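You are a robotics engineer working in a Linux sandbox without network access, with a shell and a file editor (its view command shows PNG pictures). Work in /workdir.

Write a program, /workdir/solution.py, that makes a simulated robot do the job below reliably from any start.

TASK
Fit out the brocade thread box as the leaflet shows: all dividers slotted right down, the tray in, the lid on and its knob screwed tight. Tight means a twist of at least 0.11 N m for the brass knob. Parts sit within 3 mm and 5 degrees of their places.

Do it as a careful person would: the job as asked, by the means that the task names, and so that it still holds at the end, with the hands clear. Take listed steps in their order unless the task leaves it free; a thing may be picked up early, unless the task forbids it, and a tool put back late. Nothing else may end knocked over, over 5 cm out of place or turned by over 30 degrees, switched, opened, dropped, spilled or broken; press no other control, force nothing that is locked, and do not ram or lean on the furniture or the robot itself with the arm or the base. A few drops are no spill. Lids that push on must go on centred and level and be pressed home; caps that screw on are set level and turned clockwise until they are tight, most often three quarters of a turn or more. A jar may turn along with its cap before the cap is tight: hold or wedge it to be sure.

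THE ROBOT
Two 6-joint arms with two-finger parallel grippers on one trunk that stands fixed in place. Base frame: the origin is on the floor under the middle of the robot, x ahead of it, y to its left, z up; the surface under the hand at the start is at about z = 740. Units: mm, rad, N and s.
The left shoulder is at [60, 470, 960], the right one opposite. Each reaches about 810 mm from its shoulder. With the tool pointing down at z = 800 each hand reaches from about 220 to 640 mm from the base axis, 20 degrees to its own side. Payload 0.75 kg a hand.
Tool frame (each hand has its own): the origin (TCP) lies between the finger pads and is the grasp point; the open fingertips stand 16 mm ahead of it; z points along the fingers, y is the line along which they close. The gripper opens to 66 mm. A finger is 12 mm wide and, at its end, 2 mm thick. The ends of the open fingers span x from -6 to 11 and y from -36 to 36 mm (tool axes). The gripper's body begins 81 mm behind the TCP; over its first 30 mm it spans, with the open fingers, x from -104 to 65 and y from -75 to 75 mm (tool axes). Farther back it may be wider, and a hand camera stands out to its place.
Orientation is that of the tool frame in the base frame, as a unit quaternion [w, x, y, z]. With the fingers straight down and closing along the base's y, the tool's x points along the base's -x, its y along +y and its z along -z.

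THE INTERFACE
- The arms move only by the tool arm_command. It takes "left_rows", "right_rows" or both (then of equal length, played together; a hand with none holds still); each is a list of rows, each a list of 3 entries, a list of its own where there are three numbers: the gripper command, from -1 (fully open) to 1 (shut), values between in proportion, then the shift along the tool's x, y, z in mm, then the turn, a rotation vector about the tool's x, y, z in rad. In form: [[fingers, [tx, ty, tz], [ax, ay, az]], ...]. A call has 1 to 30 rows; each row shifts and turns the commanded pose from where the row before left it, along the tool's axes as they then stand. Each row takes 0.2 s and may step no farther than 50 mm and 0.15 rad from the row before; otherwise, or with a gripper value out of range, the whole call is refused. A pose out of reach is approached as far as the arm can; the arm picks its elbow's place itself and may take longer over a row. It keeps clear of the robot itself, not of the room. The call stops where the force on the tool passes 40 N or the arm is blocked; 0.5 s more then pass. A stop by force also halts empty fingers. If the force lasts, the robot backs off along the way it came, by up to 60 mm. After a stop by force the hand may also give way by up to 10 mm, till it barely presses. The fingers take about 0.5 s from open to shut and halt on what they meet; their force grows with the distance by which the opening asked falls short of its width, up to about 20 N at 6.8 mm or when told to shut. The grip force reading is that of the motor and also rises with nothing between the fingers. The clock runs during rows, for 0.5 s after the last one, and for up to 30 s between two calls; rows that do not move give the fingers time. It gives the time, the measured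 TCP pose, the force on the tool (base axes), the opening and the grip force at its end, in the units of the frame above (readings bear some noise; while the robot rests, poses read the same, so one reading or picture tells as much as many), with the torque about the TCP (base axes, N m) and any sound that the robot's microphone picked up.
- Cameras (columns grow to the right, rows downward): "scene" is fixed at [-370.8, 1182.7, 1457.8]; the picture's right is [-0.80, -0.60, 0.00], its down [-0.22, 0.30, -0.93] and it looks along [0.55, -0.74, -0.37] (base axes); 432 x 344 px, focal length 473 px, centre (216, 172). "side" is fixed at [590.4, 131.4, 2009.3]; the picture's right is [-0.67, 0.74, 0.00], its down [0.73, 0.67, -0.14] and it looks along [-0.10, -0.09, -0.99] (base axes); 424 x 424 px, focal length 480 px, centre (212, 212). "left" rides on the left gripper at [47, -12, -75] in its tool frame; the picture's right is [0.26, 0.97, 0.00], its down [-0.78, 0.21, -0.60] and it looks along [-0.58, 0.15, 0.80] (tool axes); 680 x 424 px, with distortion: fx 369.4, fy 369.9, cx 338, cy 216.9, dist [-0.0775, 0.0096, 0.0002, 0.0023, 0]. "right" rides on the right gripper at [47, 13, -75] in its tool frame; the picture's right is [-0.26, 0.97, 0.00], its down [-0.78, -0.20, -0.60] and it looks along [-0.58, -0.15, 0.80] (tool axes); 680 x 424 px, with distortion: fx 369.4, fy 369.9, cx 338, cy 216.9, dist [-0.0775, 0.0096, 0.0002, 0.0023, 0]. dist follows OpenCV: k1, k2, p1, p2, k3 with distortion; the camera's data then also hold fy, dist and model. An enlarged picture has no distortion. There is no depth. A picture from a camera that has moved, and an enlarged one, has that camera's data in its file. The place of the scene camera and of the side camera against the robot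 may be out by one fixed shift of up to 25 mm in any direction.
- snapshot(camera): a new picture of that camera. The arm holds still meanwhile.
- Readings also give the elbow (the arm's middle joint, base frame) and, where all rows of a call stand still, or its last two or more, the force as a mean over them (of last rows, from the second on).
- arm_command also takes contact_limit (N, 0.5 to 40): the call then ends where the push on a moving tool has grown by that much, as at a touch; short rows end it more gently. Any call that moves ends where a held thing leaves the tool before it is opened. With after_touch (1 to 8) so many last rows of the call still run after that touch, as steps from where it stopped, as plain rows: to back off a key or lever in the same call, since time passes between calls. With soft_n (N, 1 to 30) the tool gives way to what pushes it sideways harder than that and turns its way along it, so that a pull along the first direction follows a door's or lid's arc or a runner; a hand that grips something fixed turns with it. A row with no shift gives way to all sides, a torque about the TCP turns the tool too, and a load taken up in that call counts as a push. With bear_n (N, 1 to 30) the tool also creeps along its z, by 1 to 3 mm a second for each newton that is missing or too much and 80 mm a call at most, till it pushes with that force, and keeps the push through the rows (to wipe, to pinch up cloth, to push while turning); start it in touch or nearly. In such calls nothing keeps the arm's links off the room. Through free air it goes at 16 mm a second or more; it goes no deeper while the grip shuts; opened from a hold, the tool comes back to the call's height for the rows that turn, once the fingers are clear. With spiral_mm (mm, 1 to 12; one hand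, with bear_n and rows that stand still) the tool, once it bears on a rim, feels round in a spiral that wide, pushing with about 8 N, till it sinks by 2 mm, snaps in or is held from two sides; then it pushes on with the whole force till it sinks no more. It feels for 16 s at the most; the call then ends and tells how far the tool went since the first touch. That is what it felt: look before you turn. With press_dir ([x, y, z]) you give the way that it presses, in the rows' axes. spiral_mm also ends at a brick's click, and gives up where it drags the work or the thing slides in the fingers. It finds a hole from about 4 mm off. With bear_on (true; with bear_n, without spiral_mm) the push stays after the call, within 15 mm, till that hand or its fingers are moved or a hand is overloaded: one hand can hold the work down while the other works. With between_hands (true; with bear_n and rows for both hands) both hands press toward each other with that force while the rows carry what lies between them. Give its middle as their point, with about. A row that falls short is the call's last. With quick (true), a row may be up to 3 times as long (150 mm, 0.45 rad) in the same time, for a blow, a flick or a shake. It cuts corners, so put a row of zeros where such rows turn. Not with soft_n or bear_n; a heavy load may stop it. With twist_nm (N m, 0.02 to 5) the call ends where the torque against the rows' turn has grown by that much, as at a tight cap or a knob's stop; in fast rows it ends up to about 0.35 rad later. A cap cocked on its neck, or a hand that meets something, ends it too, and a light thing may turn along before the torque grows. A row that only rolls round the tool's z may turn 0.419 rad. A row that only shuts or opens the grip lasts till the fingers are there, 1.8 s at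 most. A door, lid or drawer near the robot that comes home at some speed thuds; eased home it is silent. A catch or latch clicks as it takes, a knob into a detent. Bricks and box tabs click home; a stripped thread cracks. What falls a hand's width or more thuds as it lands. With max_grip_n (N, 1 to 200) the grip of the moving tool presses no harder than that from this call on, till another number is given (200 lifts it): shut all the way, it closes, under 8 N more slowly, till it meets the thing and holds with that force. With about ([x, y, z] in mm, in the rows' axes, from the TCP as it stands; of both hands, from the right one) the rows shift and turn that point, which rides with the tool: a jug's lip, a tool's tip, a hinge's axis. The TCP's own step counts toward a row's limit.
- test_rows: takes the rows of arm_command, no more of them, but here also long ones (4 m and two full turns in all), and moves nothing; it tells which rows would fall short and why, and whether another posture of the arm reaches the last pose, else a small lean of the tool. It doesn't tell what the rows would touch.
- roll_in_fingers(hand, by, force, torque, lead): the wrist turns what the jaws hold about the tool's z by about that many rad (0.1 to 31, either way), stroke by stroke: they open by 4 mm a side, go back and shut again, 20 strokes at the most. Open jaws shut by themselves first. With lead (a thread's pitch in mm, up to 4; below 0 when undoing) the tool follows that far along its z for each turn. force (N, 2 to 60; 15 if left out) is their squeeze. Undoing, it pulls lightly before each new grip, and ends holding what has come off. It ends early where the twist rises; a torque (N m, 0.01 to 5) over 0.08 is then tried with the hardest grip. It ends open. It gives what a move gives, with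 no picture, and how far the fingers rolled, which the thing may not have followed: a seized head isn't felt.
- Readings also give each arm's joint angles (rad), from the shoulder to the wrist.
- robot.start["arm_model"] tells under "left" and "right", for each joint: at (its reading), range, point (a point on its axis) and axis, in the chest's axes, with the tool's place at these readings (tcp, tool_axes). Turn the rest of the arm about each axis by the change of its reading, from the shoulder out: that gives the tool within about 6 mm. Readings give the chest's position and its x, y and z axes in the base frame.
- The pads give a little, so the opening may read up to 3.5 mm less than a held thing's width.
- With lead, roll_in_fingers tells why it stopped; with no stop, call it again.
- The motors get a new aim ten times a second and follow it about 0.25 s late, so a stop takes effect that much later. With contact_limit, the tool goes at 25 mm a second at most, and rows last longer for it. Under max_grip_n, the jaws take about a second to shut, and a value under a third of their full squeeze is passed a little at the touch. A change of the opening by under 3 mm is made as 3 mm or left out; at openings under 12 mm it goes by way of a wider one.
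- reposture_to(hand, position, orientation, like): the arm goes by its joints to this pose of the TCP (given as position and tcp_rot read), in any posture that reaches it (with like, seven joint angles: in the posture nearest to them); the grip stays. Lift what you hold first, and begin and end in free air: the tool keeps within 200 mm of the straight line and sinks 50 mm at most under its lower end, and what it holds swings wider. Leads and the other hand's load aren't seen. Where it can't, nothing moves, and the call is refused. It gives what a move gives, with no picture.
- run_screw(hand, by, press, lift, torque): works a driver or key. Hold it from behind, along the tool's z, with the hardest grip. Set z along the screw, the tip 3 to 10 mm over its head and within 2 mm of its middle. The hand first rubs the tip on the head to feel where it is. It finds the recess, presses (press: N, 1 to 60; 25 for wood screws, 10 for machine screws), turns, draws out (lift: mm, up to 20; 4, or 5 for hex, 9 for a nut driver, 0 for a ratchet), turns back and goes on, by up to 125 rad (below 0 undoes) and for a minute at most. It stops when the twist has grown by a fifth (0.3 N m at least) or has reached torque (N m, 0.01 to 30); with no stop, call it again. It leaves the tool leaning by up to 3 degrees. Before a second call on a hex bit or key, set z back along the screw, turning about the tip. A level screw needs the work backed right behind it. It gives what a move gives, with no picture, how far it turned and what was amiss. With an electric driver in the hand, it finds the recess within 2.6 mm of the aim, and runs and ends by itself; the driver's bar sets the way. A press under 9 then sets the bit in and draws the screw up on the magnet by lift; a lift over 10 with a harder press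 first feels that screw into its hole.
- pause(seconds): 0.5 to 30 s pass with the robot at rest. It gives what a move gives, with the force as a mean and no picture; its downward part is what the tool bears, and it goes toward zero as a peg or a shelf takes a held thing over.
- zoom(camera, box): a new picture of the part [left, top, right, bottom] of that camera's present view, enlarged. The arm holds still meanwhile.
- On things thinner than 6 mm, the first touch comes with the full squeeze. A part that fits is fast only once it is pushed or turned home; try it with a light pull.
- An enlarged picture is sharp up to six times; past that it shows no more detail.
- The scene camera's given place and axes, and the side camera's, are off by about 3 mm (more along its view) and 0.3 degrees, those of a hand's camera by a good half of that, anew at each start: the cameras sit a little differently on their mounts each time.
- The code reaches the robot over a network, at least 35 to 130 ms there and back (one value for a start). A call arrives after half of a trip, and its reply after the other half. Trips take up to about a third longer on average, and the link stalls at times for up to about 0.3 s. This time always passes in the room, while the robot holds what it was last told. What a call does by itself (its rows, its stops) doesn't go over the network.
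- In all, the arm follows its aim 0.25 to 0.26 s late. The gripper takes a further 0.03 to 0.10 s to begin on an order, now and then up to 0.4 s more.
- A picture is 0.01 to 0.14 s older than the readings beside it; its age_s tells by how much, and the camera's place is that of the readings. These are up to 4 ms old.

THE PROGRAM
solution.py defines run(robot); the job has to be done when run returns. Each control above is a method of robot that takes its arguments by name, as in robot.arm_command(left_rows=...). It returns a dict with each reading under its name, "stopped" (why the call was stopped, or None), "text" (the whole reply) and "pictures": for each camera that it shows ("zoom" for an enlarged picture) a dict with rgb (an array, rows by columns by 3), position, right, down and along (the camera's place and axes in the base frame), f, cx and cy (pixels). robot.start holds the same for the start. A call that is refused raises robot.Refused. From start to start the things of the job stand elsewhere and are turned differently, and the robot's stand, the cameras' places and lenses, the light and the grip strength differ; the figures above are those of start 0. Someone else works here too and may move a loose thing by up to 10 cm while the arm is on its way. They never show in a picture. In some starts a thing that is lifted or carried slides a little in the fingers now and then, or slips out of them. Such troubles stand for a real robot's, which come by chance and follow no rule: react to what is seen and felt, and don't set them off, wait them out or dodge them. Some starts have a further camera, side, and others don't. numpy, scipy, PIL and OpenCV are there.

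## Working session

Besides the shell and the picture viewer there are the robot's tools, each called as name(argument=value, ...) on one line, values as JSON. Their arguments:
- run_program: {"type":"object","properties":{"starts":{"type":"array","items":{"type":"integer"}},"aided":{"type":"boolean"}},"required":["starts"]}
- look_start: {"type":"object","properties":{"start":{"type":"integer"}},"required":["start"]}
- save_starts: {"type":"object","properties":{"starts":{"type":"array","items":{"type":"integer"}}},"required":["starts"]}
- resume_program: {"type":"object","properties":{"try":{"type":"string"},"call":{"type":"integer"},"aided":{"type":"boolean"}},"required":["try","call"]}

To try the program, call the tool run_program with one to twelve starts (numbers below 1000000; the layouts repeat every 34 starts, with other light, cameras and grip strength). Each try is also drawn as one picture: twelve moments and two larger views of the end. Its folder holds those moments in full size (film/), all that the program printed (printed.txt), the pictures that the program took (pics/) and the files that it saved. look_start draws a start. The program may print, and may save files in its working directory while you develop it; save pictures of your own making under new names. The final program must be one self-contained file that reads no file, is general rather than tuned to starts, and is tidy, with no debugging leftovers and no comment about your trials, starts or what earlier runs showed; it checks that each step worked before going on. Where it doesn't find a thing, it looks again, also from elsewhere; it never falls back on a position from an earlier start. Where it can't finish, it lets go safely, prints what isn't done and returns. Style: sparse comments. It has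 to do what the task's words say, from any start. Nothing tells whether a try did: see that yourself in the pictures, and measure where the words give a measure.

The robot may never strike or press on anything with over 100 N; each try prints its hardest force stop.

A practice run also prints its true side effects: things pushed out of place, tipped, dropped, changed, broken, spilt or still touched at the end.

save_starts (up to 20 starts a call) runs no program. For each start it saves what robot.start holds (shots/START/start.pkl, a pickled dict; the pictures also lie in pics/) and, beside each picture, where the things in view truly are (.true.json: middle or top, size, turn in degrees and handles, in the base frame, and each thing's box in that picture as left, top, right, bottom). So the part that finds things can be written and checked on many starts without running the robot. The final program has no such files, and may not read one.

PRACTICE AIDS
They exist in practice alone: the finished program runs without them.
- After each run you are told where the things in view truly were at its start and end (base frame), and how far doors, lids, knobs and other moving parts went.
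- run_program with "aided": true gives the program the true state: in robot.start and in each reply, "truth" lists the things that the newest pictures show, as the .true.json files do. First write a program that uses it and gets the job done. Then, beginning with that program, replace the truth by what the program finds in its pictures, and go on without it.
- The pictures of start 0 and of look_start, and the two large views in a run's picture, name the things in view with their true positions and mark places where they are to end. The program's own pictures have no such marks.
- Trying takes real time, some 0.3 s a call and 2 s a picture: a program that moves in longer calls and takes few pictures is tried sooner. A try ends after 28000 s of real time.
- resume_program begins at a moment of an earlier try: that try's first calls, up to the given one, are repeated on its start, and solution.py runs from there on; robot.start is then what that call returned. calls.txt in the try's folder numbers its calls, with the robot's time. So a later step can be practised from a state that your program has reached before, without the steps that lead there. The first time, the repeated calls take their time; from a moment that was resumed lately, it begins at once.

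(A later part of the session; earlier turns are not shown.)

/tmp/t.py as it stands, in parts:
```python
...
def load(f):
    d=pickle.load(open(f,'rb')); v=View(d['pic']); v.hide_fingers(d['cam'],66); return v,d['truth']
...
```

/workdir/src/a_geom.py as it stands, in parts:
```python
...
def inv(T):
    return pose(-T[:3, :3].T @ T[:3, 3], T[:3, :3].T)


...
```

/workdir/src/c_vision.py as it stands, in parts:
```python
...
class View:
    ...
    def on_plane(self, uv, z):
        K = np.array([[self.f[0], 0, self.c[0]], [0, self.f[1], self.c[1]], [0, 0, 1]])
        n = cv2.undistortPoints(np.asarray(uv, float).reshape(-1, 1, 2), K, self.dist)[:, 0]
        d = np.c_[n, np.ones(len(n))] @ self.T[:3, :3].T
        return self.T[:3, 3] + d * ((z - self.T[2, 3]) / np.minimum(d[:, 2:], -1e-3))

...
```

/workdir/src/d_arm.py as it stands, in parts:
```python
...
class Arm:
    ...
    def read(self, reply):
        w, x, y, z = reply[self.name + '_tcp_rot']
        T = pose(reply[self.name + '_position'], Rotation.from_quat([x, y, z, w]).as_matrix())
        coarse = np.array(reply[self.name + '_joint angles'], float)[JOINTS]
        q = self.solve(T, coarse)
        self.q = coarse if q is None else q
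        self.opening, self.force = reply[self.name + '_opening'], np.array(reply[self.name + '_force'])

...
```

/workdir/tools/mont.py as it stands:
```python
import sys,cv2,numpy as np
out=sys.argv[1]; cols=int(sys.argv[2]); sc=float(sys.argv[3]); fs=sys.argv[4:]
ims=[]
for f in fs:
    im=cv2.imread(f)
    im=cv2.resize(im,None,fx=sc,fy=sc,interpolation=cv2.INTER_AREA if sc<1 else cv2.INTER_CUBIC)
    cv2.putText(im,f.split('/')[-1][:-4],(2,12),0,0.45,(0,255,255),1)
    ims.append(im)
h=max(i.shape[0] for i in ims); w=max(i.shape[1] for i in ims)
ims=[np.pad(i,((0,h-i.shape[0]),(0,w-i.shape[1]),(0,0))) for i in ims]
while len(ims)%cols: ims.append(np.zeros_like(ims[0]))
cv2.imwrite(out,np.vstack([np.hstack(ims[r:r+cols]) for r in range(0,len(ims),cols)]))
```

```bash
cd /workdir && sed -n '/wall/,$p' runs/015_start5/log.txt | cut -c1-170
```

```text
 127.5 c71 wall 4.6 [558.3  62.1 819.5] yaw 89.9 tilt 146.2
 132.9 c72 slid [492.5  86.3 744.7] yaw -89.5 tilt 0.0 [-0.9  1.4  0.9]
 144.1 c79   fit v021 box 0.81/272 [493.2  86.5 745. ] yaw -89.0 tilt 0.2 step [-0.1  0.7  0.3] [0.1 0.2 0.5] true [492.0, 89.0] 746.0 -89.0 0
 144.1 c79 tip 33.0
 150.4 c82   fit v022 long 0.67/94 [747.6 290.3 744.5] yaw -90.0 tilt 0.8 step [ 4.2  0.7 -0.3] [0.1 0.8 0.5] true [745.0, 300.0] 746.0 -90.0 0
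 164.0 c87 at grasp [-0.4  3.2 -2.9] [-0.4  0.1  0.1]
 165.0 c88 shut 3.4 [-3.5  3.7 -3.9] [ 0.1 -0.  -0.5] [-7.5  0.8 -0.1]
 167.3 c89 lift 8 3.4 [-0.8 -0.8  2. ] [-0.1  0.1 -0.6] [ 8.  -1.3 -1. ]
 169.6 c91 lift 16 3.1 [ 2.4 -7.7  5.4] [ 0.8  0.1 -0.9] [-3.5  0.6 -5.2]
 172.3 c93 lift 30 2.9 [  6.2 -16.1  13.4] [ 2.   0.4 -1.2] [ 1.8  0.8 -7. ]
 174.6 c96 STOPPED arm_command stopped in row 4 (left hand): the force on the tool passed its limit at 40 N (the readings are from after the stop); the commanded pose is 
 174.6 c96 TEXT arm_command stops so far: 1, the hardest at 40 N | stopped in row 4 (left hand): the force on the tool passed its limit at 40 N (the readings are from aft
 177.0 c97 STOPPED arm_command stopped in row 9 (left hand): the arm was blocked; the commanded pose is now the measured one
 177.0 c97 TEXT arm_command stops so far: 2, the hardest at 40 N | stopped in row 9 (left hand): the arm was blocked; the commanded pose is now the measured one
```

```bash
cd /workdir && rm /tmp/m.png; python3 tools/mont.py /tmp/m.png 2 0.9 runs/015_start5/v02{2,3,4,5}.jpg; grep STOPPED runs/015_start5/log.txt | head -1
```

```text
 174.6 c96 STOPPED arm_command stopped in row 4 (left hand): the force on the tool passed its limit at 40 N (the readings are from after the stop); the commanded pose is now the measured one
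```

View /tmp/m.png

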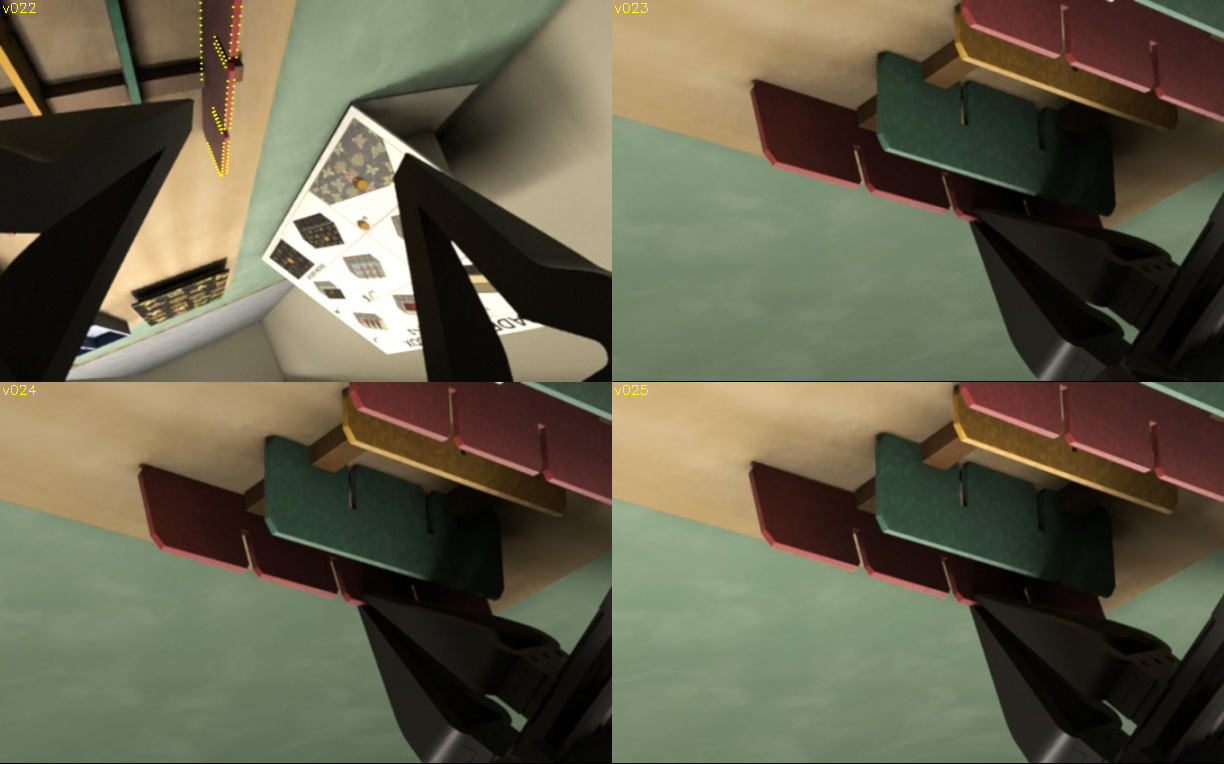

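```bash
cd /workdir && cat > /tmp/t5.py <<'EOF'
exec(open('/workdir/tools/dev.py').read())
items=pickle.load(open('/tmp/items.pkl','rb'))
for v,T,o in items['low']:
    if v.f[0]>600: break
v.T=inv(T)@v.T
print(v.T[:3,3])
# corners of the two stubs in the enlarged picture: top face far pair (at the card), top face near pair, foot near pair
for z in (10,12,14):
    print(z,v.on_plane([(222,104),(277,114),(233,44),(291,54),(545,183),(596,196),(569,139),(623,150)],z)[:,:2].round(1).tolist())
print(v.on_plane([(243,17),(296,28),(572,111),(622,121)],0)[:,:2].round(1).tolist())
EOF
python3 /tmp/t5.py
```

```text
[  23.04 -145.84  147.2 ]
10 [[43.9, -2.9], [31.6, -4.2], [43.1, -20.9], [31.1, -22.4], [-32.0, -4.4], [-44.7, -4.5], [-31.5, -19.7], [-43.8, -20.7]]
12 [[43.6, -4.9], [31.5, -6.3], [42.8, -22.7], [31.0, -24.2], [-31.2, -6.5], [-43.8, -6.6], [-30.7, -21.6], [-42.9, -22.6]]
14 [[43.3, -7.0], [31.4, -8.3], [42.5, -24.5], [30.9, -26.0], [-30.4, -8.6], [-42.8, -8.7], [-29.9, -23.4], [-41.9, -24.4]]
[[43.1, -20.0], [31.7, -20.9], [-32.6, -19.0], [-44.4, -20.1]]
```

```bash
cd /workdir && cat mk.sh && wc -l src/* tools/* exp.py && cat src/a_geom.py src/b_shapes.py
```

```text
#!/bin/sh
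cd /workdir; cat src/[a-f]_*.py tools/hook.py ${1:-exp.py} > solution.py; python3 -m py_compile solution.py
  103 src/a_geom.py
  142 src/b_shapes.py
  218 src/c_vision.py
  227 src/d_arm.py
  118 src/e_cell.py
  133 src/f_job.py
   49 tools/dev.py
   57 tools/hook.py
   13 tools/lay.py
   12 tools/mont.py
   38 exp.py
 1110 total
"""Fits out the brocade thread box: dividers, tray, lid and knob, in the leaflet's order."""
from copy import copy
from itertools import product

import cv2
import numpy as np
from scipy.optimize import least_squares
from scipy.spatial.transform import Rotation

UP = np.array([0., 0., 1.])
HANDS = ('left', 'right')


# ---------------------------------------------------------------- geometry

def unit(v):
    v = np.asarray(v, float)
    return v / np.maximum(np.linalg.norm(v, axis=-1, keepdims=True), 1e-9)


def wrap(angle, period=2 * np.pi):
    return (angle + period / 2) % period - period / 2


def rot(v):
    return cv2.Rodrigues(np.asarray(v, float))[0]


def rotvec(R):
    return Rotation.from_matrix(R).as_rotvec()


def square(axes):
    """The rotation whose columns are nearest to these three axes."""
    u, _, v = np.linalg.svd(np.array(axes, float).T)
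    return u @ v


def pose(p=(0, 0, 0), R=None):
    T = np.eye(4)
    T[:3, 3] = p
    if R is not None:
        T[:3, :3] = R
    return T


def turned(p, yaw):
    return pose(p, rot([0, 0, yaw]))


def inv(T):
    return pose(-T[:3, :3].T @ T[:3, 3], T[:3, :3].T)


def apply(T, P):
    return np.asarray(P, float) @ T[:3, :3].T + T[:3, 3]


def yaw_of(T):
    return np.arctan2(T[1, 0], T[0, 0])


def tilt_of(T):
    return np.degrees(np.arccos(np.clip(T[2, 2], -1, 1)))


def nudge(T, d):
    """T shifted by d[:3] and turned by d[3:], both in its own axes."""
    return T @ pose(d[:3], rot(d[3:]))


def offset(A, B):
    """The d for which nudge(A, d) is B."""
    D = inv(A) @ B
    return np.r_[D[:3, 3], rotvec(D[:3, :3])]


def raised(T, dz):
    return pose((0, 0, dz)) @ T


def between(A, B, s):
    R = A[:3, :3]
    return pose(A[:3, 3] + s * (B[:3, 3] - A[:3, 3]), R @ rot(s * rotvec(R.T @ B[:3, :3])))


def pointing(yaw, lean=0., tip=0.):
    """Tool axes for fingers that point down and lean toward yaw; tip leans them along their closing line."""
    return rot([0, 0, yaw]) @ np.diag([-1., 1., -1.]) @ rot([0, -lean, 0]) @ rot([tip, 0, 0])


def spread(mm, deg):
    """Covariance of a pose from its standard deviations."""
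    return np.diag(np.r_[np.ones(3) * mm, np.radians(np.ones(3) * deg)] ** 2)



def carried(cov, M):
    """The covariance of T @ M, given that of T."""
    A = np.zeros((6, 6))
    A[:3, :3] = A[3:, 3:] = M[:3, :3].T
    A[:3, 3:] = M[:3, :3].T @ np.cross(np.eye(3), M[:3, 3]).T
    return A @ cov @ A.T

# ---------------------------------------------------------------- the parts

BOX = np.array([200., 140., 78.])
WALL, FLOOR, LEDGE, LINER = 5., 4., 44., 5.
TRAY = np.array([188., 128., 26.])
TRAY_WALL, TRAY_FLOOR, SPINE_TOP = 3., 3., 25.
CARD, SLOT, MOUTH, CORNER = 3., 3.8, 2.5, 4.
LONG_AT, CROSS_AT = (-21.5, 21.5), (-47., 0., 47.)
BRIGHT = unit([1, 1, 1])
HUES = {'long': unit([1, -.7, -.3]), 'cross': unit([-1, .6, .4]), 'low': unit([.7, .3, -1]), 'tray': unit([-1, 0, 1])}


class Shape:
    """Edges of a part as points, each with the two faces that meet there, and the blocks that hide them."""

    def __init__(self, hue=None):
        self.hue, self.rows, self.blocks = hue, [], []

    def edge(self, a, b, n1, n2, convex=True, key=None, step=4., weight=1., tinted=True):
        a, b, n1, n2 = (np.array(v, float) for v in (a, b, n1, n2))
        t = unit(b - a)
        into = unit(np.cross(n1, t))
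        into *= np.sign(into @ n2) * (-1 if convex else 1)
        n = max(1, int(np.linalg.norm(b - a) / step + .47))
        key = np.zeros(3) if key is None else key
        hue = self.hue if tinted and self.hue is not None else np.zeros(3)
        for s in (np.arange(n) + .5) / n:
            self.rows.append(np.r_[a + s * (b - a), t, n1, n2, into, key, hue, weight])

    def ring(self, hx, hy, z, n1, outward, **more):
        for sx, sy in ((1, 0), (-1, 0), (0, 1), (0, -1)):
            c, d = np.array([sx * hx, sy * hy, z]), np.array([abs(sy) * hx, abs(sx) * hy, 0])
            self.edge(c - d, c + d, n1, (sx * outward, sy * outward, 0), **more)

    def posts(self, hx, hy, z0, z1, convex=True, **more):
        s = 1 if convex else -1
        for sx in (-1, 1):
            for sy in (-1, 1):
                self.edge((sx * hx, sy * hy, z0), (sx * hx, sy * hy, z1), (s * sx, 0, 0), (0, s * sy, 0), convex, **more)

    def block(self, lo, hi):
        self.blocks.append(np.sort([lo, hi], axis=0))

    def shell(self, size, wall, floor):
        hx, hy, h = size[0] / 2, size[1] / 2, size[2]
        self.block((-hx, -hy, 0), (hx, hy, floor))
        for s in (-1, 1):
            self.block((s * hx, -hy, 0), (s * (hx - wall), hy, h))
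            self.block((-hx, s * hy, 0), (hx, s * (hy - wall), h))

    def card(self, length, z0, z1, slots, depth, corner):
        """An upright card along x; slots are cut from above if depth > 0, else from below."""
        h = length / 2

        def side(z, d):
            line = [(-h + corner, z)]
            for x in slots if d else ():
                m = np.sign(d) * MOUTH
                line += [(x - SLOT / 2 - MOUTH, z), (x - SLOT / 2, z - m), (x - SLOT / 2, z - d),
                         (x + SLOT / 2, z - d), (x + SLOT / 2, z - m), (x + SLOT / 2 + MOUTH, z)]
            return line + [(h - corner, z)]
        loop = (side(z0, min(depth, 0)) + [(h, z0 + corner), (h, z1 - corner)]
                + side(z1, max(depth, 0))[::-1] + [(-h, z1 - corner), (-h, z0 + corner)])
        for (xa, za), (xb, zb) in zip(loop, loop[1:] + loop[:1]):
            if np.hypot(xb - xa, zb - za) < 4.5:
                continue
            n = unit([zb - za, 0, xa - xb])
            for s in (-1, 1):
                y = s * CARD / 2
                self.edge((xa, y, za), (xb, y, zb), n, (0, s, 0), key=BRIGHT if n[2] > .9 else None,
                          step=4. if abs(n[2]) > .9 else 2.5)
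        self.block((-h, -CARD / 2, z0), (h, CARD / 2, z1))

    def done(self):
        r = np.array(self.rows)
        self.points, self.tangents, self.n1, self.n2, self.into, self.keys, self.hues = np.split(r[:, :21], 7, axis=1)
        self.weights = r[:, 21]
        self.blocks = np.array(self.blocks, float)
        lo, hi = self.points.min(0), self.points.max(0)
        self.corners = np.array([(x, y, z) for x in (lo[0], hi[0]) for y in (lo[1], hi[1]) for z in (lo[2], hi[2])])
        return self


def box_shape():
    s = Shape()
    hx, hy, h = BOX[0] / 2, BOX[1] / 2, BOX[2]
    ix, iy = hx - WALL, hy - WALL
    s.ring(hx, hy, h, UP, 1, key=BRIGHT, step=5.)
    s.ring(ix, iy, h, UP, -1, key=BRIGHT, step=5.)
    s.ring(hx, hy, 0, -UP, 1, step=10., weight=.5)
    s.posts(hx, hy, 0, h, step=8.)
    s.shell(BOX, WALL, FLOOR)
    for e in (-1, 1):
        x = e * (ix - LINER)
        cuts = (-iy - SLOT / 2,) + LONG_AT + (iy + SLOT / 2,)
        for a, b in zip(cuts, cuts[1:]):
            s.edge((x, a + 5, LEDGE), (x, b - 5, LEDGE), UP, (-e, 0, 0), key=BRIGHT, step=6.)
            s.edge((e * ix, a + 5, LEDGE), (e * ix, b - 5, LEDGE), UP, (-e, 0, 0), False, key=BRIGHT, step=6.)
            s.block((x, a + SLOT / 2, 0), (e * ix, b - SLOT / 2, LEDGE))
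        for y in LONG_AT:
            for d in (-1, 1):
                s.edge((x, y + d * SLOT / 2, FLOOR + 6), (x, y + d * SLOT / 2, LEDGE - 4), (-e, 0, 0), (0, -d, 0), step=5.)
    return s.done()


def tray_shape():
    s = Shape(HUES['tray'])
    hx, hy, h = TRAY[0] / 2, TRAY[1] / 2, TRAY[2]
    s.ring(hx, hy, h, UP, 1, key=BRIGHT, step=5.)
    s.ring(hx - TRAY_WALL, hy - TRAY_WALL, h, UP, -1, key=BRIGHT, step=5.)
    s.ring(hx - TRAY_WALL, hy - TRAY_WALL, TRAY_FLOOR, UP, -1, convex=False, key=BRIGHT, step=8., weight=.7)
    s.ring(hx, hy, 0, -UP, 1, step=8., weight=.7, tinted=False)
    s.posts(hx, hy, 0, h, tinted=False)
    s.shell(TRAY, TRAY_WALL, TRAY_FLOOR)
    s.card(TRAY[0] - 2 * TRAY_WALL, TRAY_FLOOR, SPINE_TOP, CROSS_AT, 11., CORNER)
    return s.done()


def fingers_shape():
    """The outline of the open fingertips as their own hand's camera sees it, in the tool's frame."""
    s = Shape(-BRIGHT)
    for e in (-1, 1):
        s.edge((8, 33 * e, 15.85), (0, 33 * e, 15.9), (0, -e, 0), UP, step=.7)
        s.edge((8.65, 35 * e, 14), (15.45, 50 * e, -20), (1, 0, .3), (-.5, e, .5), step=2.4)
    s.block((-6, -36, 0), (-5, -35, 1))
    return s.done()


def divider_shape(kind):
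    s = Shape(HUES[kind])
    length, height, slots, depth = DIVIDERS[kind]
    s.card(length, 0., height, slots, depth, CORNER)
    return s.done()


DIVIDERS = {'long': (189., 40., CROSS_AT, 20.), 'cross': (129., 40., LONG_AT, -20.), 'low': (121., 22., (0.,), -11.)}
SHAPES = {'fingers': fingers_shape(), 'box': box_shape(), 'tray': tray_shape(), **{k: divider_shape(k) for k in DIVIDERS}}

# The solid parts of a hand that holds something thin, in the tool's frame.
GRIPPER = np.array([[(-9, -9, -8), (11, 9, 17)], [(-16, -22, -40), (20, 22, -8)], [(-32, -48, -81), (40, 48, -40)],
                    [(-104, -75, -220), (65, 75, -81)]], float)
```

```bash
cd /workdir && cat src/c_vision.py src/d_arm.py
```

```text
# ---------------------------------------------------------------- vision

# What the left hand's fingers cover of its own camera's view, at unit distance; the right hand is its mirror image.
OPEN_FINGERS = ([(-1.1, -.28), (-.29, -.35), (-.28, -.2), (-.74, .7), (-1.1, .7)],
                [(.3, -.19), (1.1, .2), (1.1, .7), (.4, .7), (.25, -.08)])
SHUT_FINGERS = ([(.02, -.26), (-.62, -.14), (-.78, .3), (-1., .7), (1.1, .7), (.86, .1), (.48, .03)],)


class View:
    """A picture with its camera's pose T; hidden marks the pixels that the hand's own fingers cover."""

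    def __init__(self, pic):
        self.rgb = np.asarray(pic['rgb'], np.float32)
        self.h, self.w = self.rgb.shape[:2]
        self.f = np.array([pic['f'], pic.get('fy', pic['f'])], float)
        self.c = np.array([pic['cx'], pic['cy']], float) - .5
        self.dist = np.array(pic.get('dist', np.zeros(5)), float)
        self.T = pose(pic['position'], square([pic['right'], pic['down'], pic['along']]))
        self.hidden = np.zeros((self.h, self.w), np.uint8)
        self.smooth = cv2.GaussianBlur(self.rgb, (0, 0), .7)
        self.maps = {}

    def hide_fingers(self, hand, opening):
        for outline in (OPEN_FINGERS if opening > 8 else ()) + (SHUT_FINGERS if opening < 60 else ()):
            corners = np.array(outline) * [100 if hand == 'left' else -100, 100]
            cv2.fillPoly(self.hidden, [np.int32(self.pixels(np.c_[corners, np.full(len(corners), 100.)]))], 1)

    def pixels(self, C):
        """Pixels of points given in the camera's frame."""
        n = np.clip(C[..., :2] / np.maximum(C[..., 2:], 1.), -1.8, 1.8)
        if self.dist.any():
            k1, k2, p1, p2, k3 = self.dist
            x, y = n[..., 0], n[..., 1]
            r = x * x + y * y
            n = np.stack([x * k + 2 * p1 * x * y + p2 * (r + 2 * x * x), y * k + p1 * (r + 2 * y * y) + 2 * p2 * x * y], -1)
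        return n * self.f + self.c

    def project(self, P):
        return self.pixels(apply(inv(self.T), P))

    def on_plane(self, uv, z):
        K = np.array([[self.f[0], 0, self.c[0]], [0, self.f[1], self.c[1]], [0, 0, 1]])
        n = cv2.undistortPoints(np.asarray(uv, float).reshape(-1, 1, 2), K, self.dist)[:, 0]
        d = np.c_[n, np.ones(len(n))] @ self.T[:3, :3].T
        return self.T[:3, 3] + d * ((z - self.T[2, 3]) / np.minimum(d[:, 2:], -1e-3))

    def clear(self, uv, margin=3):
        x, y = np.round(uv[..., 0]).astype(int), np.round(uv[..., 1]).astype(int)
        ok = (x >= margin) & (x < self.w - margin) & (y >= margin) & (y < self.h - margin)
        return ok & (self.hidden[np.clip(y, 0, self.h - 1), np.clip(x, 0, self.w - 1)] == 0)


def blocked(eye, P, blocks, slack=.4):
    """Which of the points P lie behind one of the blocks, seen from eye."""
    d = eye - P
    d = np.where(np.abs(d) < 1e-9, 1e-9, d)[:, None]
    a, b = (blocks[:, 0] + slack - P[:, None]) / d, (blocks[:, 1] - slack - P[:, None]) / d
    near, far = np.minimum(a, b).max(2), np.maximum(a, b).min(2)
    return ((near < far) & (far > 0) & (near < 1)).any(1)


class Edges:
    """The edge points of a shape at pose T that a view should show; others are (blocks, pose) that may hide them."""

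    def __init__(self, view, shape, T, others=()):
        eye = apply(inv(T), view.T[:3, 3])
        M = inv(view.T) @ T
        look = unit(eye - shape.points)
        c1, c2 = (shape.n1 * look).sum(1), (shape.n2 * look).sum(1)
        C = apply(M, shape.points)
        ok = (np.maximum(c1, c2) > .02) & (C[:, 2] > 20) & view.clear(view.pixels(C))
        ok &= np.abs((shape.tangents * look).sum(1)) < .97
        ok &= ~blocked(eye, shape.points, shape.blocks)
        for blocks, U in others:
            ok &= ~blocked(apply(inv(U), view.T[:3, 3]), apply(inv(U) @ T, shape.points), blocks)
        P, c1, c2 = shape.points[ok], c1[ok], c2[ok]
        self.view, self.points, self.weights = view, P, shape.weights[ok]

        def px(Q):
            return view.pixels(apply(M, Q))
        self.uv = px(P)
        self.along = unit(px(P + .1 * shape.tangents[ok]) - self.uv)
        normal = self.along[:, ::-1] * [1, -1]
        # Normals point toward the first face if it shows, else toward the part.
        toward = np.where((c1 > 0)[:, None], shape.into[ok], -shape.n1[ok])
        self.normal = normal * np.where((normal * (px(P + .1 * toward) - self.uv)).sum(1) < 0, -1, 1)[:, None]
        crease = (c1 > 0) & (c2 > 0)
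        self.keys = np.where(crease[:, None], shape.keys[ok], shape.hues[ok])
        self.weights = self.weights * np.where(crease & ~shape.keys[ok].any(1), .5, 1.)
        moves = [np.broadcast_to(e, P.shape) for e in np.eye(3)] + [np.cross(e, P) for e in np.eye(3)]
        self.J = np.stack([((px(P + 1e-3 * m) - self.uv) * self.normal).sum(1) * 1e3 for m in moves], 1)

    def profiles(self, reach):
        """Edge strength along each normal, -reach to reach pixels: on a scale up to 1, and as plain slope."""
        steps = np.arange(-reach - 1, reach + 2)
        at = (self.uv[:, None] + steps[:, None] * self.normal[:, None]).astype(np.float32)
        line = 0
        for k in (-3, -1.5, 0, 1.5, 3):
            m = at + (k * self.along[:, None]).astype(np.float32)
            line = line + cv2.remap(self.view.smooth, m[..., 0], m[..., 1], cv2.INTER_LINEAR, borderMode=cv2.BORDER_REPLICATE) / 5
        slope = line[:, 2:] - line[:, :-2]
        g = slope / (line[:, 1:-1] + 25)
        size = np.linalg.norm(g, axis=2)
        lean = (g * self.keys[:, None]).sum(2)
        size = np.where(self.keys.any(1)[:, None], np.clip(4 * lean, 0, size), size)
        size *= self.view.clear(at[:, 1:-1], 1)
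        return size ** 2 / (size ** 2 + .12 ** 2), np.linalg.norm(slope, axis=2) * (size > .06)


class Fit:
    def __init__(self, T, cov, score=0., count=0):
        self.T, self.cov, self.score, self.count = T, cov, score, count

    def good(self, score=.5, count=40):
        return self.score >= score and self.count >= count


def peaks(slope):
    """Local maxima of the profiles, with their fractional offsets."""
    a, b, c = slope[:, :-2], slope[:, 1:-1], slope[:, 2:]
    top = (b > a) & (b >= c) & (b > 0)
    return np.pad(top, ((0, 0), (1, 1))), np.pad(np.clip(.5 * (a - c) / np.minimum(a - 2 * b + c, -1e-6), -.5, .5), ((0, 0), (1, 1)))


def vote(sets, centre, cov, rng):
    """The pose step, drawn from about centre, that puts most edge points on edges."""
    J = np.vstack([e.J for e in sets])
    w = np.concatenate([e.weights for e in sets])
    reach = int(np.clip(np.percentile(np.abs(J @ centre) + 3 * np.sqrt(((J @ cov) * J).sum(1)), 90), 5, 70))
    got = [e.profiles(reach) for e in sets]
    marks = np.pad(np.vstack([s * peaks(p)[0] for s, p in got]), ((0, 0), (12, 12)))
    rows, info = np.arange(len(J)), np.linalg.inv(cov)
    mean, now = centre, cov
    for _ in range(9):
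        blur = float(np.clip(.35 * np.median(np.sqrt(((J @ now) * J).sum(1))), .9, 5))
        field = marks.copy()
        for k in range(1, int(2.5 * blur) + 1):
            near = np.exp(-.5 * (k / blur) ** 2) * marks
            field[:, k:] = np.maximum(field[:, k:], near[:, :-k])
            field[:, :-k] = np.maximum(field[:, :-k], near[:, k:])
        D = mean + rng.standard_normal((700, 6)) @ np.linalg.cholesky(now).T
        at = np.clip(np.rint(D @ J.T).astype(int) + reach + 12, 0, field.shape[1] - 1)
        score = field[rows, at] @ w / w.sum() - .002 * (((D - centre) @ info) * (D - centre)).sum(1)
        best = D[np.argsort(-score)[:35]]
        mean, now = best.mean(0), 1.3 * np.cov(best.T) + .05 * now
    return mean


def fit(views, shape, T0, cov, others=(), tries=2):
    """Fits a shape's pose to the views, given that it lies at T0 with that covariance."""
    rng = np.random.default_rng(0)
    best, info = Fit(T0, cov), np.linalg.inv(cov)

    def edges(T):
        sets = [Edges(v, shape, T, others) for v in views]
        return [e for e in sets if len(e.uv)]
    for _ in range(tries):
        T = T0
        for scale in (1., .15):
            sets = edges(T)
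            if sum(len(e.uv) for e in sets) < 12:
                return best
            T = nudge(T, vote(sets, np.zeros(6), cov * scale, rng))
        result = None
        for gate in (3., 2., 1.5, 1.2, 1.2):
            sets = edges(T)
            if not sets:
                break
            J = np.vstack([e.J for e in sets])
            w = np.concatenate([e.weights for e in sets])
            strength, slope = (np.vstack(x) for x in zip(*[e.profiles(5) for e in sets]))
            top, frac = peaks(slope)
            where = np.arange(-5, 6) + frac
            scale = np.concatenate([np.full(len(e.uv), np.clip(e.view.f[0] / 900, 1, 1.6)) for e in sets])[:, None]
            merit = top * strength * np.exp(-.5 * (where / (gate * scale)) ** 2)
            rows, k = np.arange(len(J)), merit.argmax(1)
            miss, merit = where[rows, k], merit[rows, k]
            W = w * merit / 1.5 ** 2
            H = (J.T * W) @ J + info
            T = nudge(T, np.linalg.solve(H, J.T @ (W * miss) + info @ offset(T, T0)))
            result = Fit(T, np.linalg.inv(H), float(w @ merit / w.sum()), int((merit > .3).sum()))
        if result and result.score > best.score:
            best = result
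        if best.score > .75:
            break
    return best


def edge_maps(view, slack):
    """Edge strength in eight directions, widened by slack pixels."""
    if slack not in view.maps:
        log = np.log(view.smooth + 25)
        gx, gy = cv2.Sobel(log, -1, 1, 0) / 4, cv2.Sobel(log, -1, 0, 1) / 4
        full = np.sqrt((gx * gx + gy * gy).sum(2)) + 1e-6
        maps = []
        for a in np.arange(8) * np.pi / 8:
            g = np.linalg.norm(gx * np.float32(np.cos(a)) + gy * np.float32(np.sin(a)), axis=2)
            m = (g * g / (g * g + .15 ** 2) * (g > .95 * full) * (view.hidden == 0)).astype(np.float32)
            m = cv2.dilate(cv2.blur(m, (3, 3)), np.ones((slack, slack), np.uint8))
            m = cv2.GaussianBlur(m, (0, 0), slack / 3)
            maps.append(m - .7 * cv2.blur(m, (8 * slack, 8 * slack)))
        view.maps[slack] = np.array(maps)
    return view.maps[slack]


def sweep(view, shape, T, shifts, slack=5):
    """How well the shape's edges meet the picture's, for T moved by each of the shifts."""
    e = Edges(view, shape, T)
    if len(e.uv) < 12:
        return np.full(len(shifts), -1.)
    keep = slice(None, None, max(1, len(e.uv) // 100))
    uv = view.project(apply(T, e.points[keep])[None] + np.asarray(shifts)[:, None])
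    way = np.rint(np.arctan2(e.normal[keep, 1], e.normal[keep, 0]) * 8 / np.pi).astype(int) % 8
    x, y = np.clip(np.rint(uv[..., 0]).astype(int), 0, view.w - 1), np.clip(np.rint(uv[..., 1]).astype(int), 0, view.h - 1)
    return (edge_maps(view, slack)[way, y, x] * view.clear(uv)) @ e.weights[keep] / e.weights[keep].sum()



# ---------------------------------------------------------------- the arms

JOINTS = [0, 1, 3, 4, 5, 6]
FRICTION = np.array([3, 15, -10, 5, 6, 3]) * 1e-3
REACH, HAND, OPEN = 597., 200., 66.
# Likely size of the unknowns: six joint offsets, four joints' bend under weight, the camera's shift and turn.
ERRORS = np.r_[np.radians([.7, .7, .9, 2., 1.3, 3.5, .4, .4, .4, .4]), .4, .4, .4, np.radians([.2, .2, .2])]


class Trouble(Exception):
    """A step didn't work."""


class Arm:
    """Poses are true ones: the readings corrected by the errors that calibration finds."""

    def __init__(self, robot, name):
        start, model = robot.start, robot.start['arm_model'][name]
        chest = pose(start['chest position'], square(start['chest axes']))
        self.robot, self.name = robot, name
        self.side = 1 if name == 'left' else -1
        self.zero, self.limits = (np.array(model[k], float)[JOINTS] for k in ('at', 'range'))
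        self.points = apply(chest, np.array(model['point'])[JOINTS])
        self.axes = unit(np.array(model['axis'])[JOINTS] @ chest[:3, :3].T)
        self.shoulder = self.points[1]
        self.home = chest @ pose(model['tcp'], square(model['tool_axes']))
        self.errors = np.zeros(len(ERRORS))
        self.q, self.goal, self.aim = self.zero, self.zero, self.home
        self.droop = np.zeros(6)
        self.width = OPEN
        self.read(start)
        self.lens = View(start['pictures'][name])
        self.mount = self.stated_mount = inv(self.chain(self.q)[0]) @ self.lens.T

    def chain(self, q):
        """The tool's pose as it would be read at these joint angles, and its Jacobian."""
        R, p, J = np.eye(3), np.zeros(3), np.zeros((6, 6))
        for i, (point, axis) in enumerate(zip(self.points, self.axes)):
            J[i, :3], J[i, 3:] = R @ point + p, R @ axis
            R = R @ rot(axis * (q[i] - self.zero[i]))
            p = J[i, :3] - R @ point
        T = pose(p, R) @ self.home
        J[:, :3] = np.cross(J[:, 3:], T[:3, 3] - J[:, :3])
        return T, J.T

    def solve(self, T, q):
        for _ in range(40):
            F, J = self.chain(q)
            miss = np.r_[T[:3, 3] - F[:3, 3], HAND * rotvec(T[:3, :3] @ F[:3, :3].T)]
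            if np.abs(miss).max() < .01:
                return q
            J[3:] *= HAND
            step = np.linalg.solve(J.T @ J + 4 * np.eye(6), J.T @ miss)
            q = q + step * min(1, .4 / np.abs(step).max())
        return None

    def bend(self, q, errors=None):
        errors = self.errors if errors is None else errors
        return errors[:6] + np.r_[0, errors[6:10] * self.chain(q)[1][2, 1:5] / [500, 300, 200, 200], 0]

    def tool(self, q=None, errors=None):
        q = self.q if q is None else q
        return self.chain(q + self.bend(q, errors))[0]

    @property
    def T(self):
        return self.tool()

    def camera(self, q, errors=None):
        return nudge(self.tool(q, errors) @ self.mount, (self.errors if errors is None else errors)[10:])

    def stretch(self, T):
        """How far the wrist is from the shoulder, plus what the shoulder's limit costs when the wrist is low."""
        out = T[..., :3, 3] - HAND * T[..., :3, 2] - self.shoulder
        return np.linalg.norm(out, axis=-1) + np.clip(3 - out[..., 2] / 4.2, 0, 30)

    def joints(self, T, near=None):
        """The joint readings at which the tool is at T, or None."""
        if self.stretch(T) > REACH + 6:
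            return None
        if near is None:
            out = T[:3, 3] - HAND * T[:3, 2] - self.shoulder
            waist = -np.arctan2(out[1], out[0])
            near = np.array([waist, .4, 1.2, 0, 1.3, wrap(waist + np.arctan2(-T[0, 1], T[1, 1]))])
        q = self.solve(T, near)
        if q is None:
            return None
        q = q - self.bend(q - self.bend(q))
        q[5] = wrap(q[5])
        fine = (q > self.limits[:, 0] + .01).all() and (q < self.limits[:, 1] - .01).all()
        return q if fine and q[2] > .2 and q[4] > .3 and abs(q[3]) < 1.9 else None

    def drawn_in(self, T, margin=8.):
        """T, moved level toward the shoulder as far as is needed to reach it."""
        inward = unit((self.shoulder - T[:3, 3] + HAND * T[:3, 2]) * [1, 1, 0])
        for _ in range(4):
            T = pose(inward * max(self.stretch(T) - REACH + margin, 0)) @ T
        return T

    def read(self, reply):
        w, x, y, z = reply[self.name + '_tcp_rot']
        T = pose(reply[self.name + '_position'], Rotation.from_quat([x, y, z, w]).as_matrix())
        coarse = np.array(reply[self.name + '_joint angles'], float)[JOINTS]
        q = self.solve(T, coarse)
        self.q = coarse if q is None else q
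        self.opening, self.force = reply[self.name + '_opening'], np.array(reply[self.name + '_force'])

    def rebase(self):
        """Takes the present pose as the commanded one, after a call that the robot has cut short or steered itself."""
        self.goal, self.aim = self.q, self.chain(self.q - self.droop)[0]

    def rows(self, rows, **options):
        grip = 1 - 2 * self.width / OPEN
        rows = [[grip, np.asarray(d[:3], float).tolist(), np.asarray(d[3:], float).tolist()] for d in rows]
        reply = self.robot.arm_command(**{self.name + '_rows': rows}, **options)
        self.read(reply)
        return reply

    def follow(self, path, **options):
        """Runs through these joint readings, one a row. Returns why it was stopped, if it was."""
        poses = [self.aim]
        for q in path:
            A, B = poses[-1], self.chain(q - self.droop)[0]
            d = offset(A, B)
            n = int(max(np.linalg.norm(d[:3]) / 49, np.linalg.norm(d[3:]) / .148)) + 1
            poses += [between(A, B, (i + 1) / n) for i in range(n)]
        rows = [offset(A, B) for A, B in zip(poses, poses[1:])]
        self.goal, self.aim = path[-1], poses[-1]
        for i in range(0, len(rows), 30):
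            stopped = self.rows(rows[i:i + 30], **options)['stopped']
            if stopped:
                self.rebase()
                return stopped
        return None

    def travel(self, *poses):
        """Goes through free air, by the joints, by way of these poses."""
        path = [self.goal]
        for T in poses:
            a, b = path[-1], self.joints(T)
            if b is None:
                raise Trouble(f'the {self.name} arm has no posture for a pose')
            marks = [self.chain(a + s * (b - a))[0] for s in np.linspace(0, 1, 9)]
            steps = np.array([offset(A, B) for A, B in zip(marks, marks[1:])])
            n = int(8 * max(np.linalg.norm(steps[:, :3], axis=1).max() / 32, np.linalg.norm(steps[:, 3:], axis=1).max() / .11)) + 2
            s = np.arange(1, n + 1) / n
            path += [a + t * (b - a) for t in s - np.sin(2 * np.pi * s) / 20]
        stopped = self.follow(path[1:] + path[-1:])
        if stopped:
            raise Trouble(f'the {self.name} arm was stopped: {stopped}')

    def line(self, T, pace):
        A = self.tool(self.goal)
        d = offset(A, T)
        n = int(max(np.linalg.norm(d[:3]), 200 * np.linalg.norm(d[3:])) / pace) + 1
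        path = [self.goal]
        for i in range(n):
            path.append(self.joints(between(A, T, (i + 1) / n), path[-1]))
            if path[-1] is None:
                raise Trouble(f'a pose is beyond the reach of the {self.name} arm')
        return path[1:]

    def glide(self, T, pace=10., shake=1., rest=8, **options):
        """Goes straight to T. A tremble about as large as the joints' friction keeps them from lagging."""
        path = self.line(T, pace)
        sizes = np.r_[np.full(len(path), shake), np.linspace(1.2, .7, rest) * shake]
        path += path[-1:] * rest
        path = [q + FRICTION * size * (-1) ** (i // 2) for i, (q, size) in enumerate(zip(path, sizes))] + path[-1:]
        return self.follow(path, **options)

    def settle(self, T, pace=10., within=1., tries=3):
        """Glides to T in free air and learns how far the joints droop there."""
        for i in range(tries):
            stopped = self.glide(T, pace, 1.2)
            if stopped:
                raise Trouble(f'the {self.name} arm was stopped: {stopped}')
            miss = pose(-T[:3, 3]) @ self.T @ pose(R=T[:3, :3].T)
            good = max(np.hypot(*miss[:2, 3]), abs(miss[2, 3]) / 2, 120 * np.linalg.norm(rotvec(miss[:3, :3]))) < within
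            self.droop = self.droop + (self.q - self.goal) * (.25 if good else .85 if i == 0 else .55)
            if good:
                break

    def grip(self, width, **options):
        self.width = width
        self.rows([np.zeros(6)], **options)

    def pause(self, seconds):
        self.read(self.robot.pause(seconds=seconds))

    def look(self, points=None):
        """A picture from this hand, enlarged about the points if there are any."""
        if points is None:
            return self.view(self.robot.snapshot(camera=self.name))
        uv = self.lens.pixels(apply(inv(self.camera(self.q)), points))
        size = np.array([self.lens.w, self.lens.h])
        half = size / 2 * np.clip(((uv.max(0) - uv.min(0) + 30) / size).max(), .2, 1)
        middle = np.clip((uv.max(0) + uv.min(0)) / 2, half, size - half)
        return self.view(self.robot.zoom(camera=self.name, box=np.r_[middle - half, middle + half].tolist()))

    def view(self, reply):
        view = View(next(iter(reply['pictures'].values())))
        q = self.solve(view.T @ inv(self.stated_mount), self.q)
        view.q = self.q = self.q if q is None else q
        view.T = self.camera(view.q)
        view.hide_fingers(self.name, self.opening)
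        return view

    def find_mount(self, views):
        """Learns from the fingertips in its pictures how the camera truly sits on the hand."""
        views = [copy(v) for v in views]
        for v in views:
            v.T, v.hidden = self.stated_mount, np.zeros_like(v.hidden)
        found = fit(views, SHAPES['fingers'], pose(), carried(spread(2., .17), inv(self.stated_mount)), tries=3)
        if found.good(.5):
            self.mount = inv(found.T) @ self.stated_mount

    def viewpoint(self, target, azimuth, elevation, distance, roll=0.):
        """The tool pose from which the camera sees the target just beyond the fingers; azimuth is that of the sight line."""
        R = pointing(azimuth, np.radians(67) - elevation)
        ray = rot([0, 0, azimuth]) @ [np.cos(elevation), 0, -np.sin(elevation)]
        R = rot(ray * roll) @ R
        return pose(target - distance * ray - R @ self.mount[:3, 3], R)

    def bearing(self, p):
        return np.arctan2(p[1] - self.shoulder[1], p[0] - self.shoulder[0])
```

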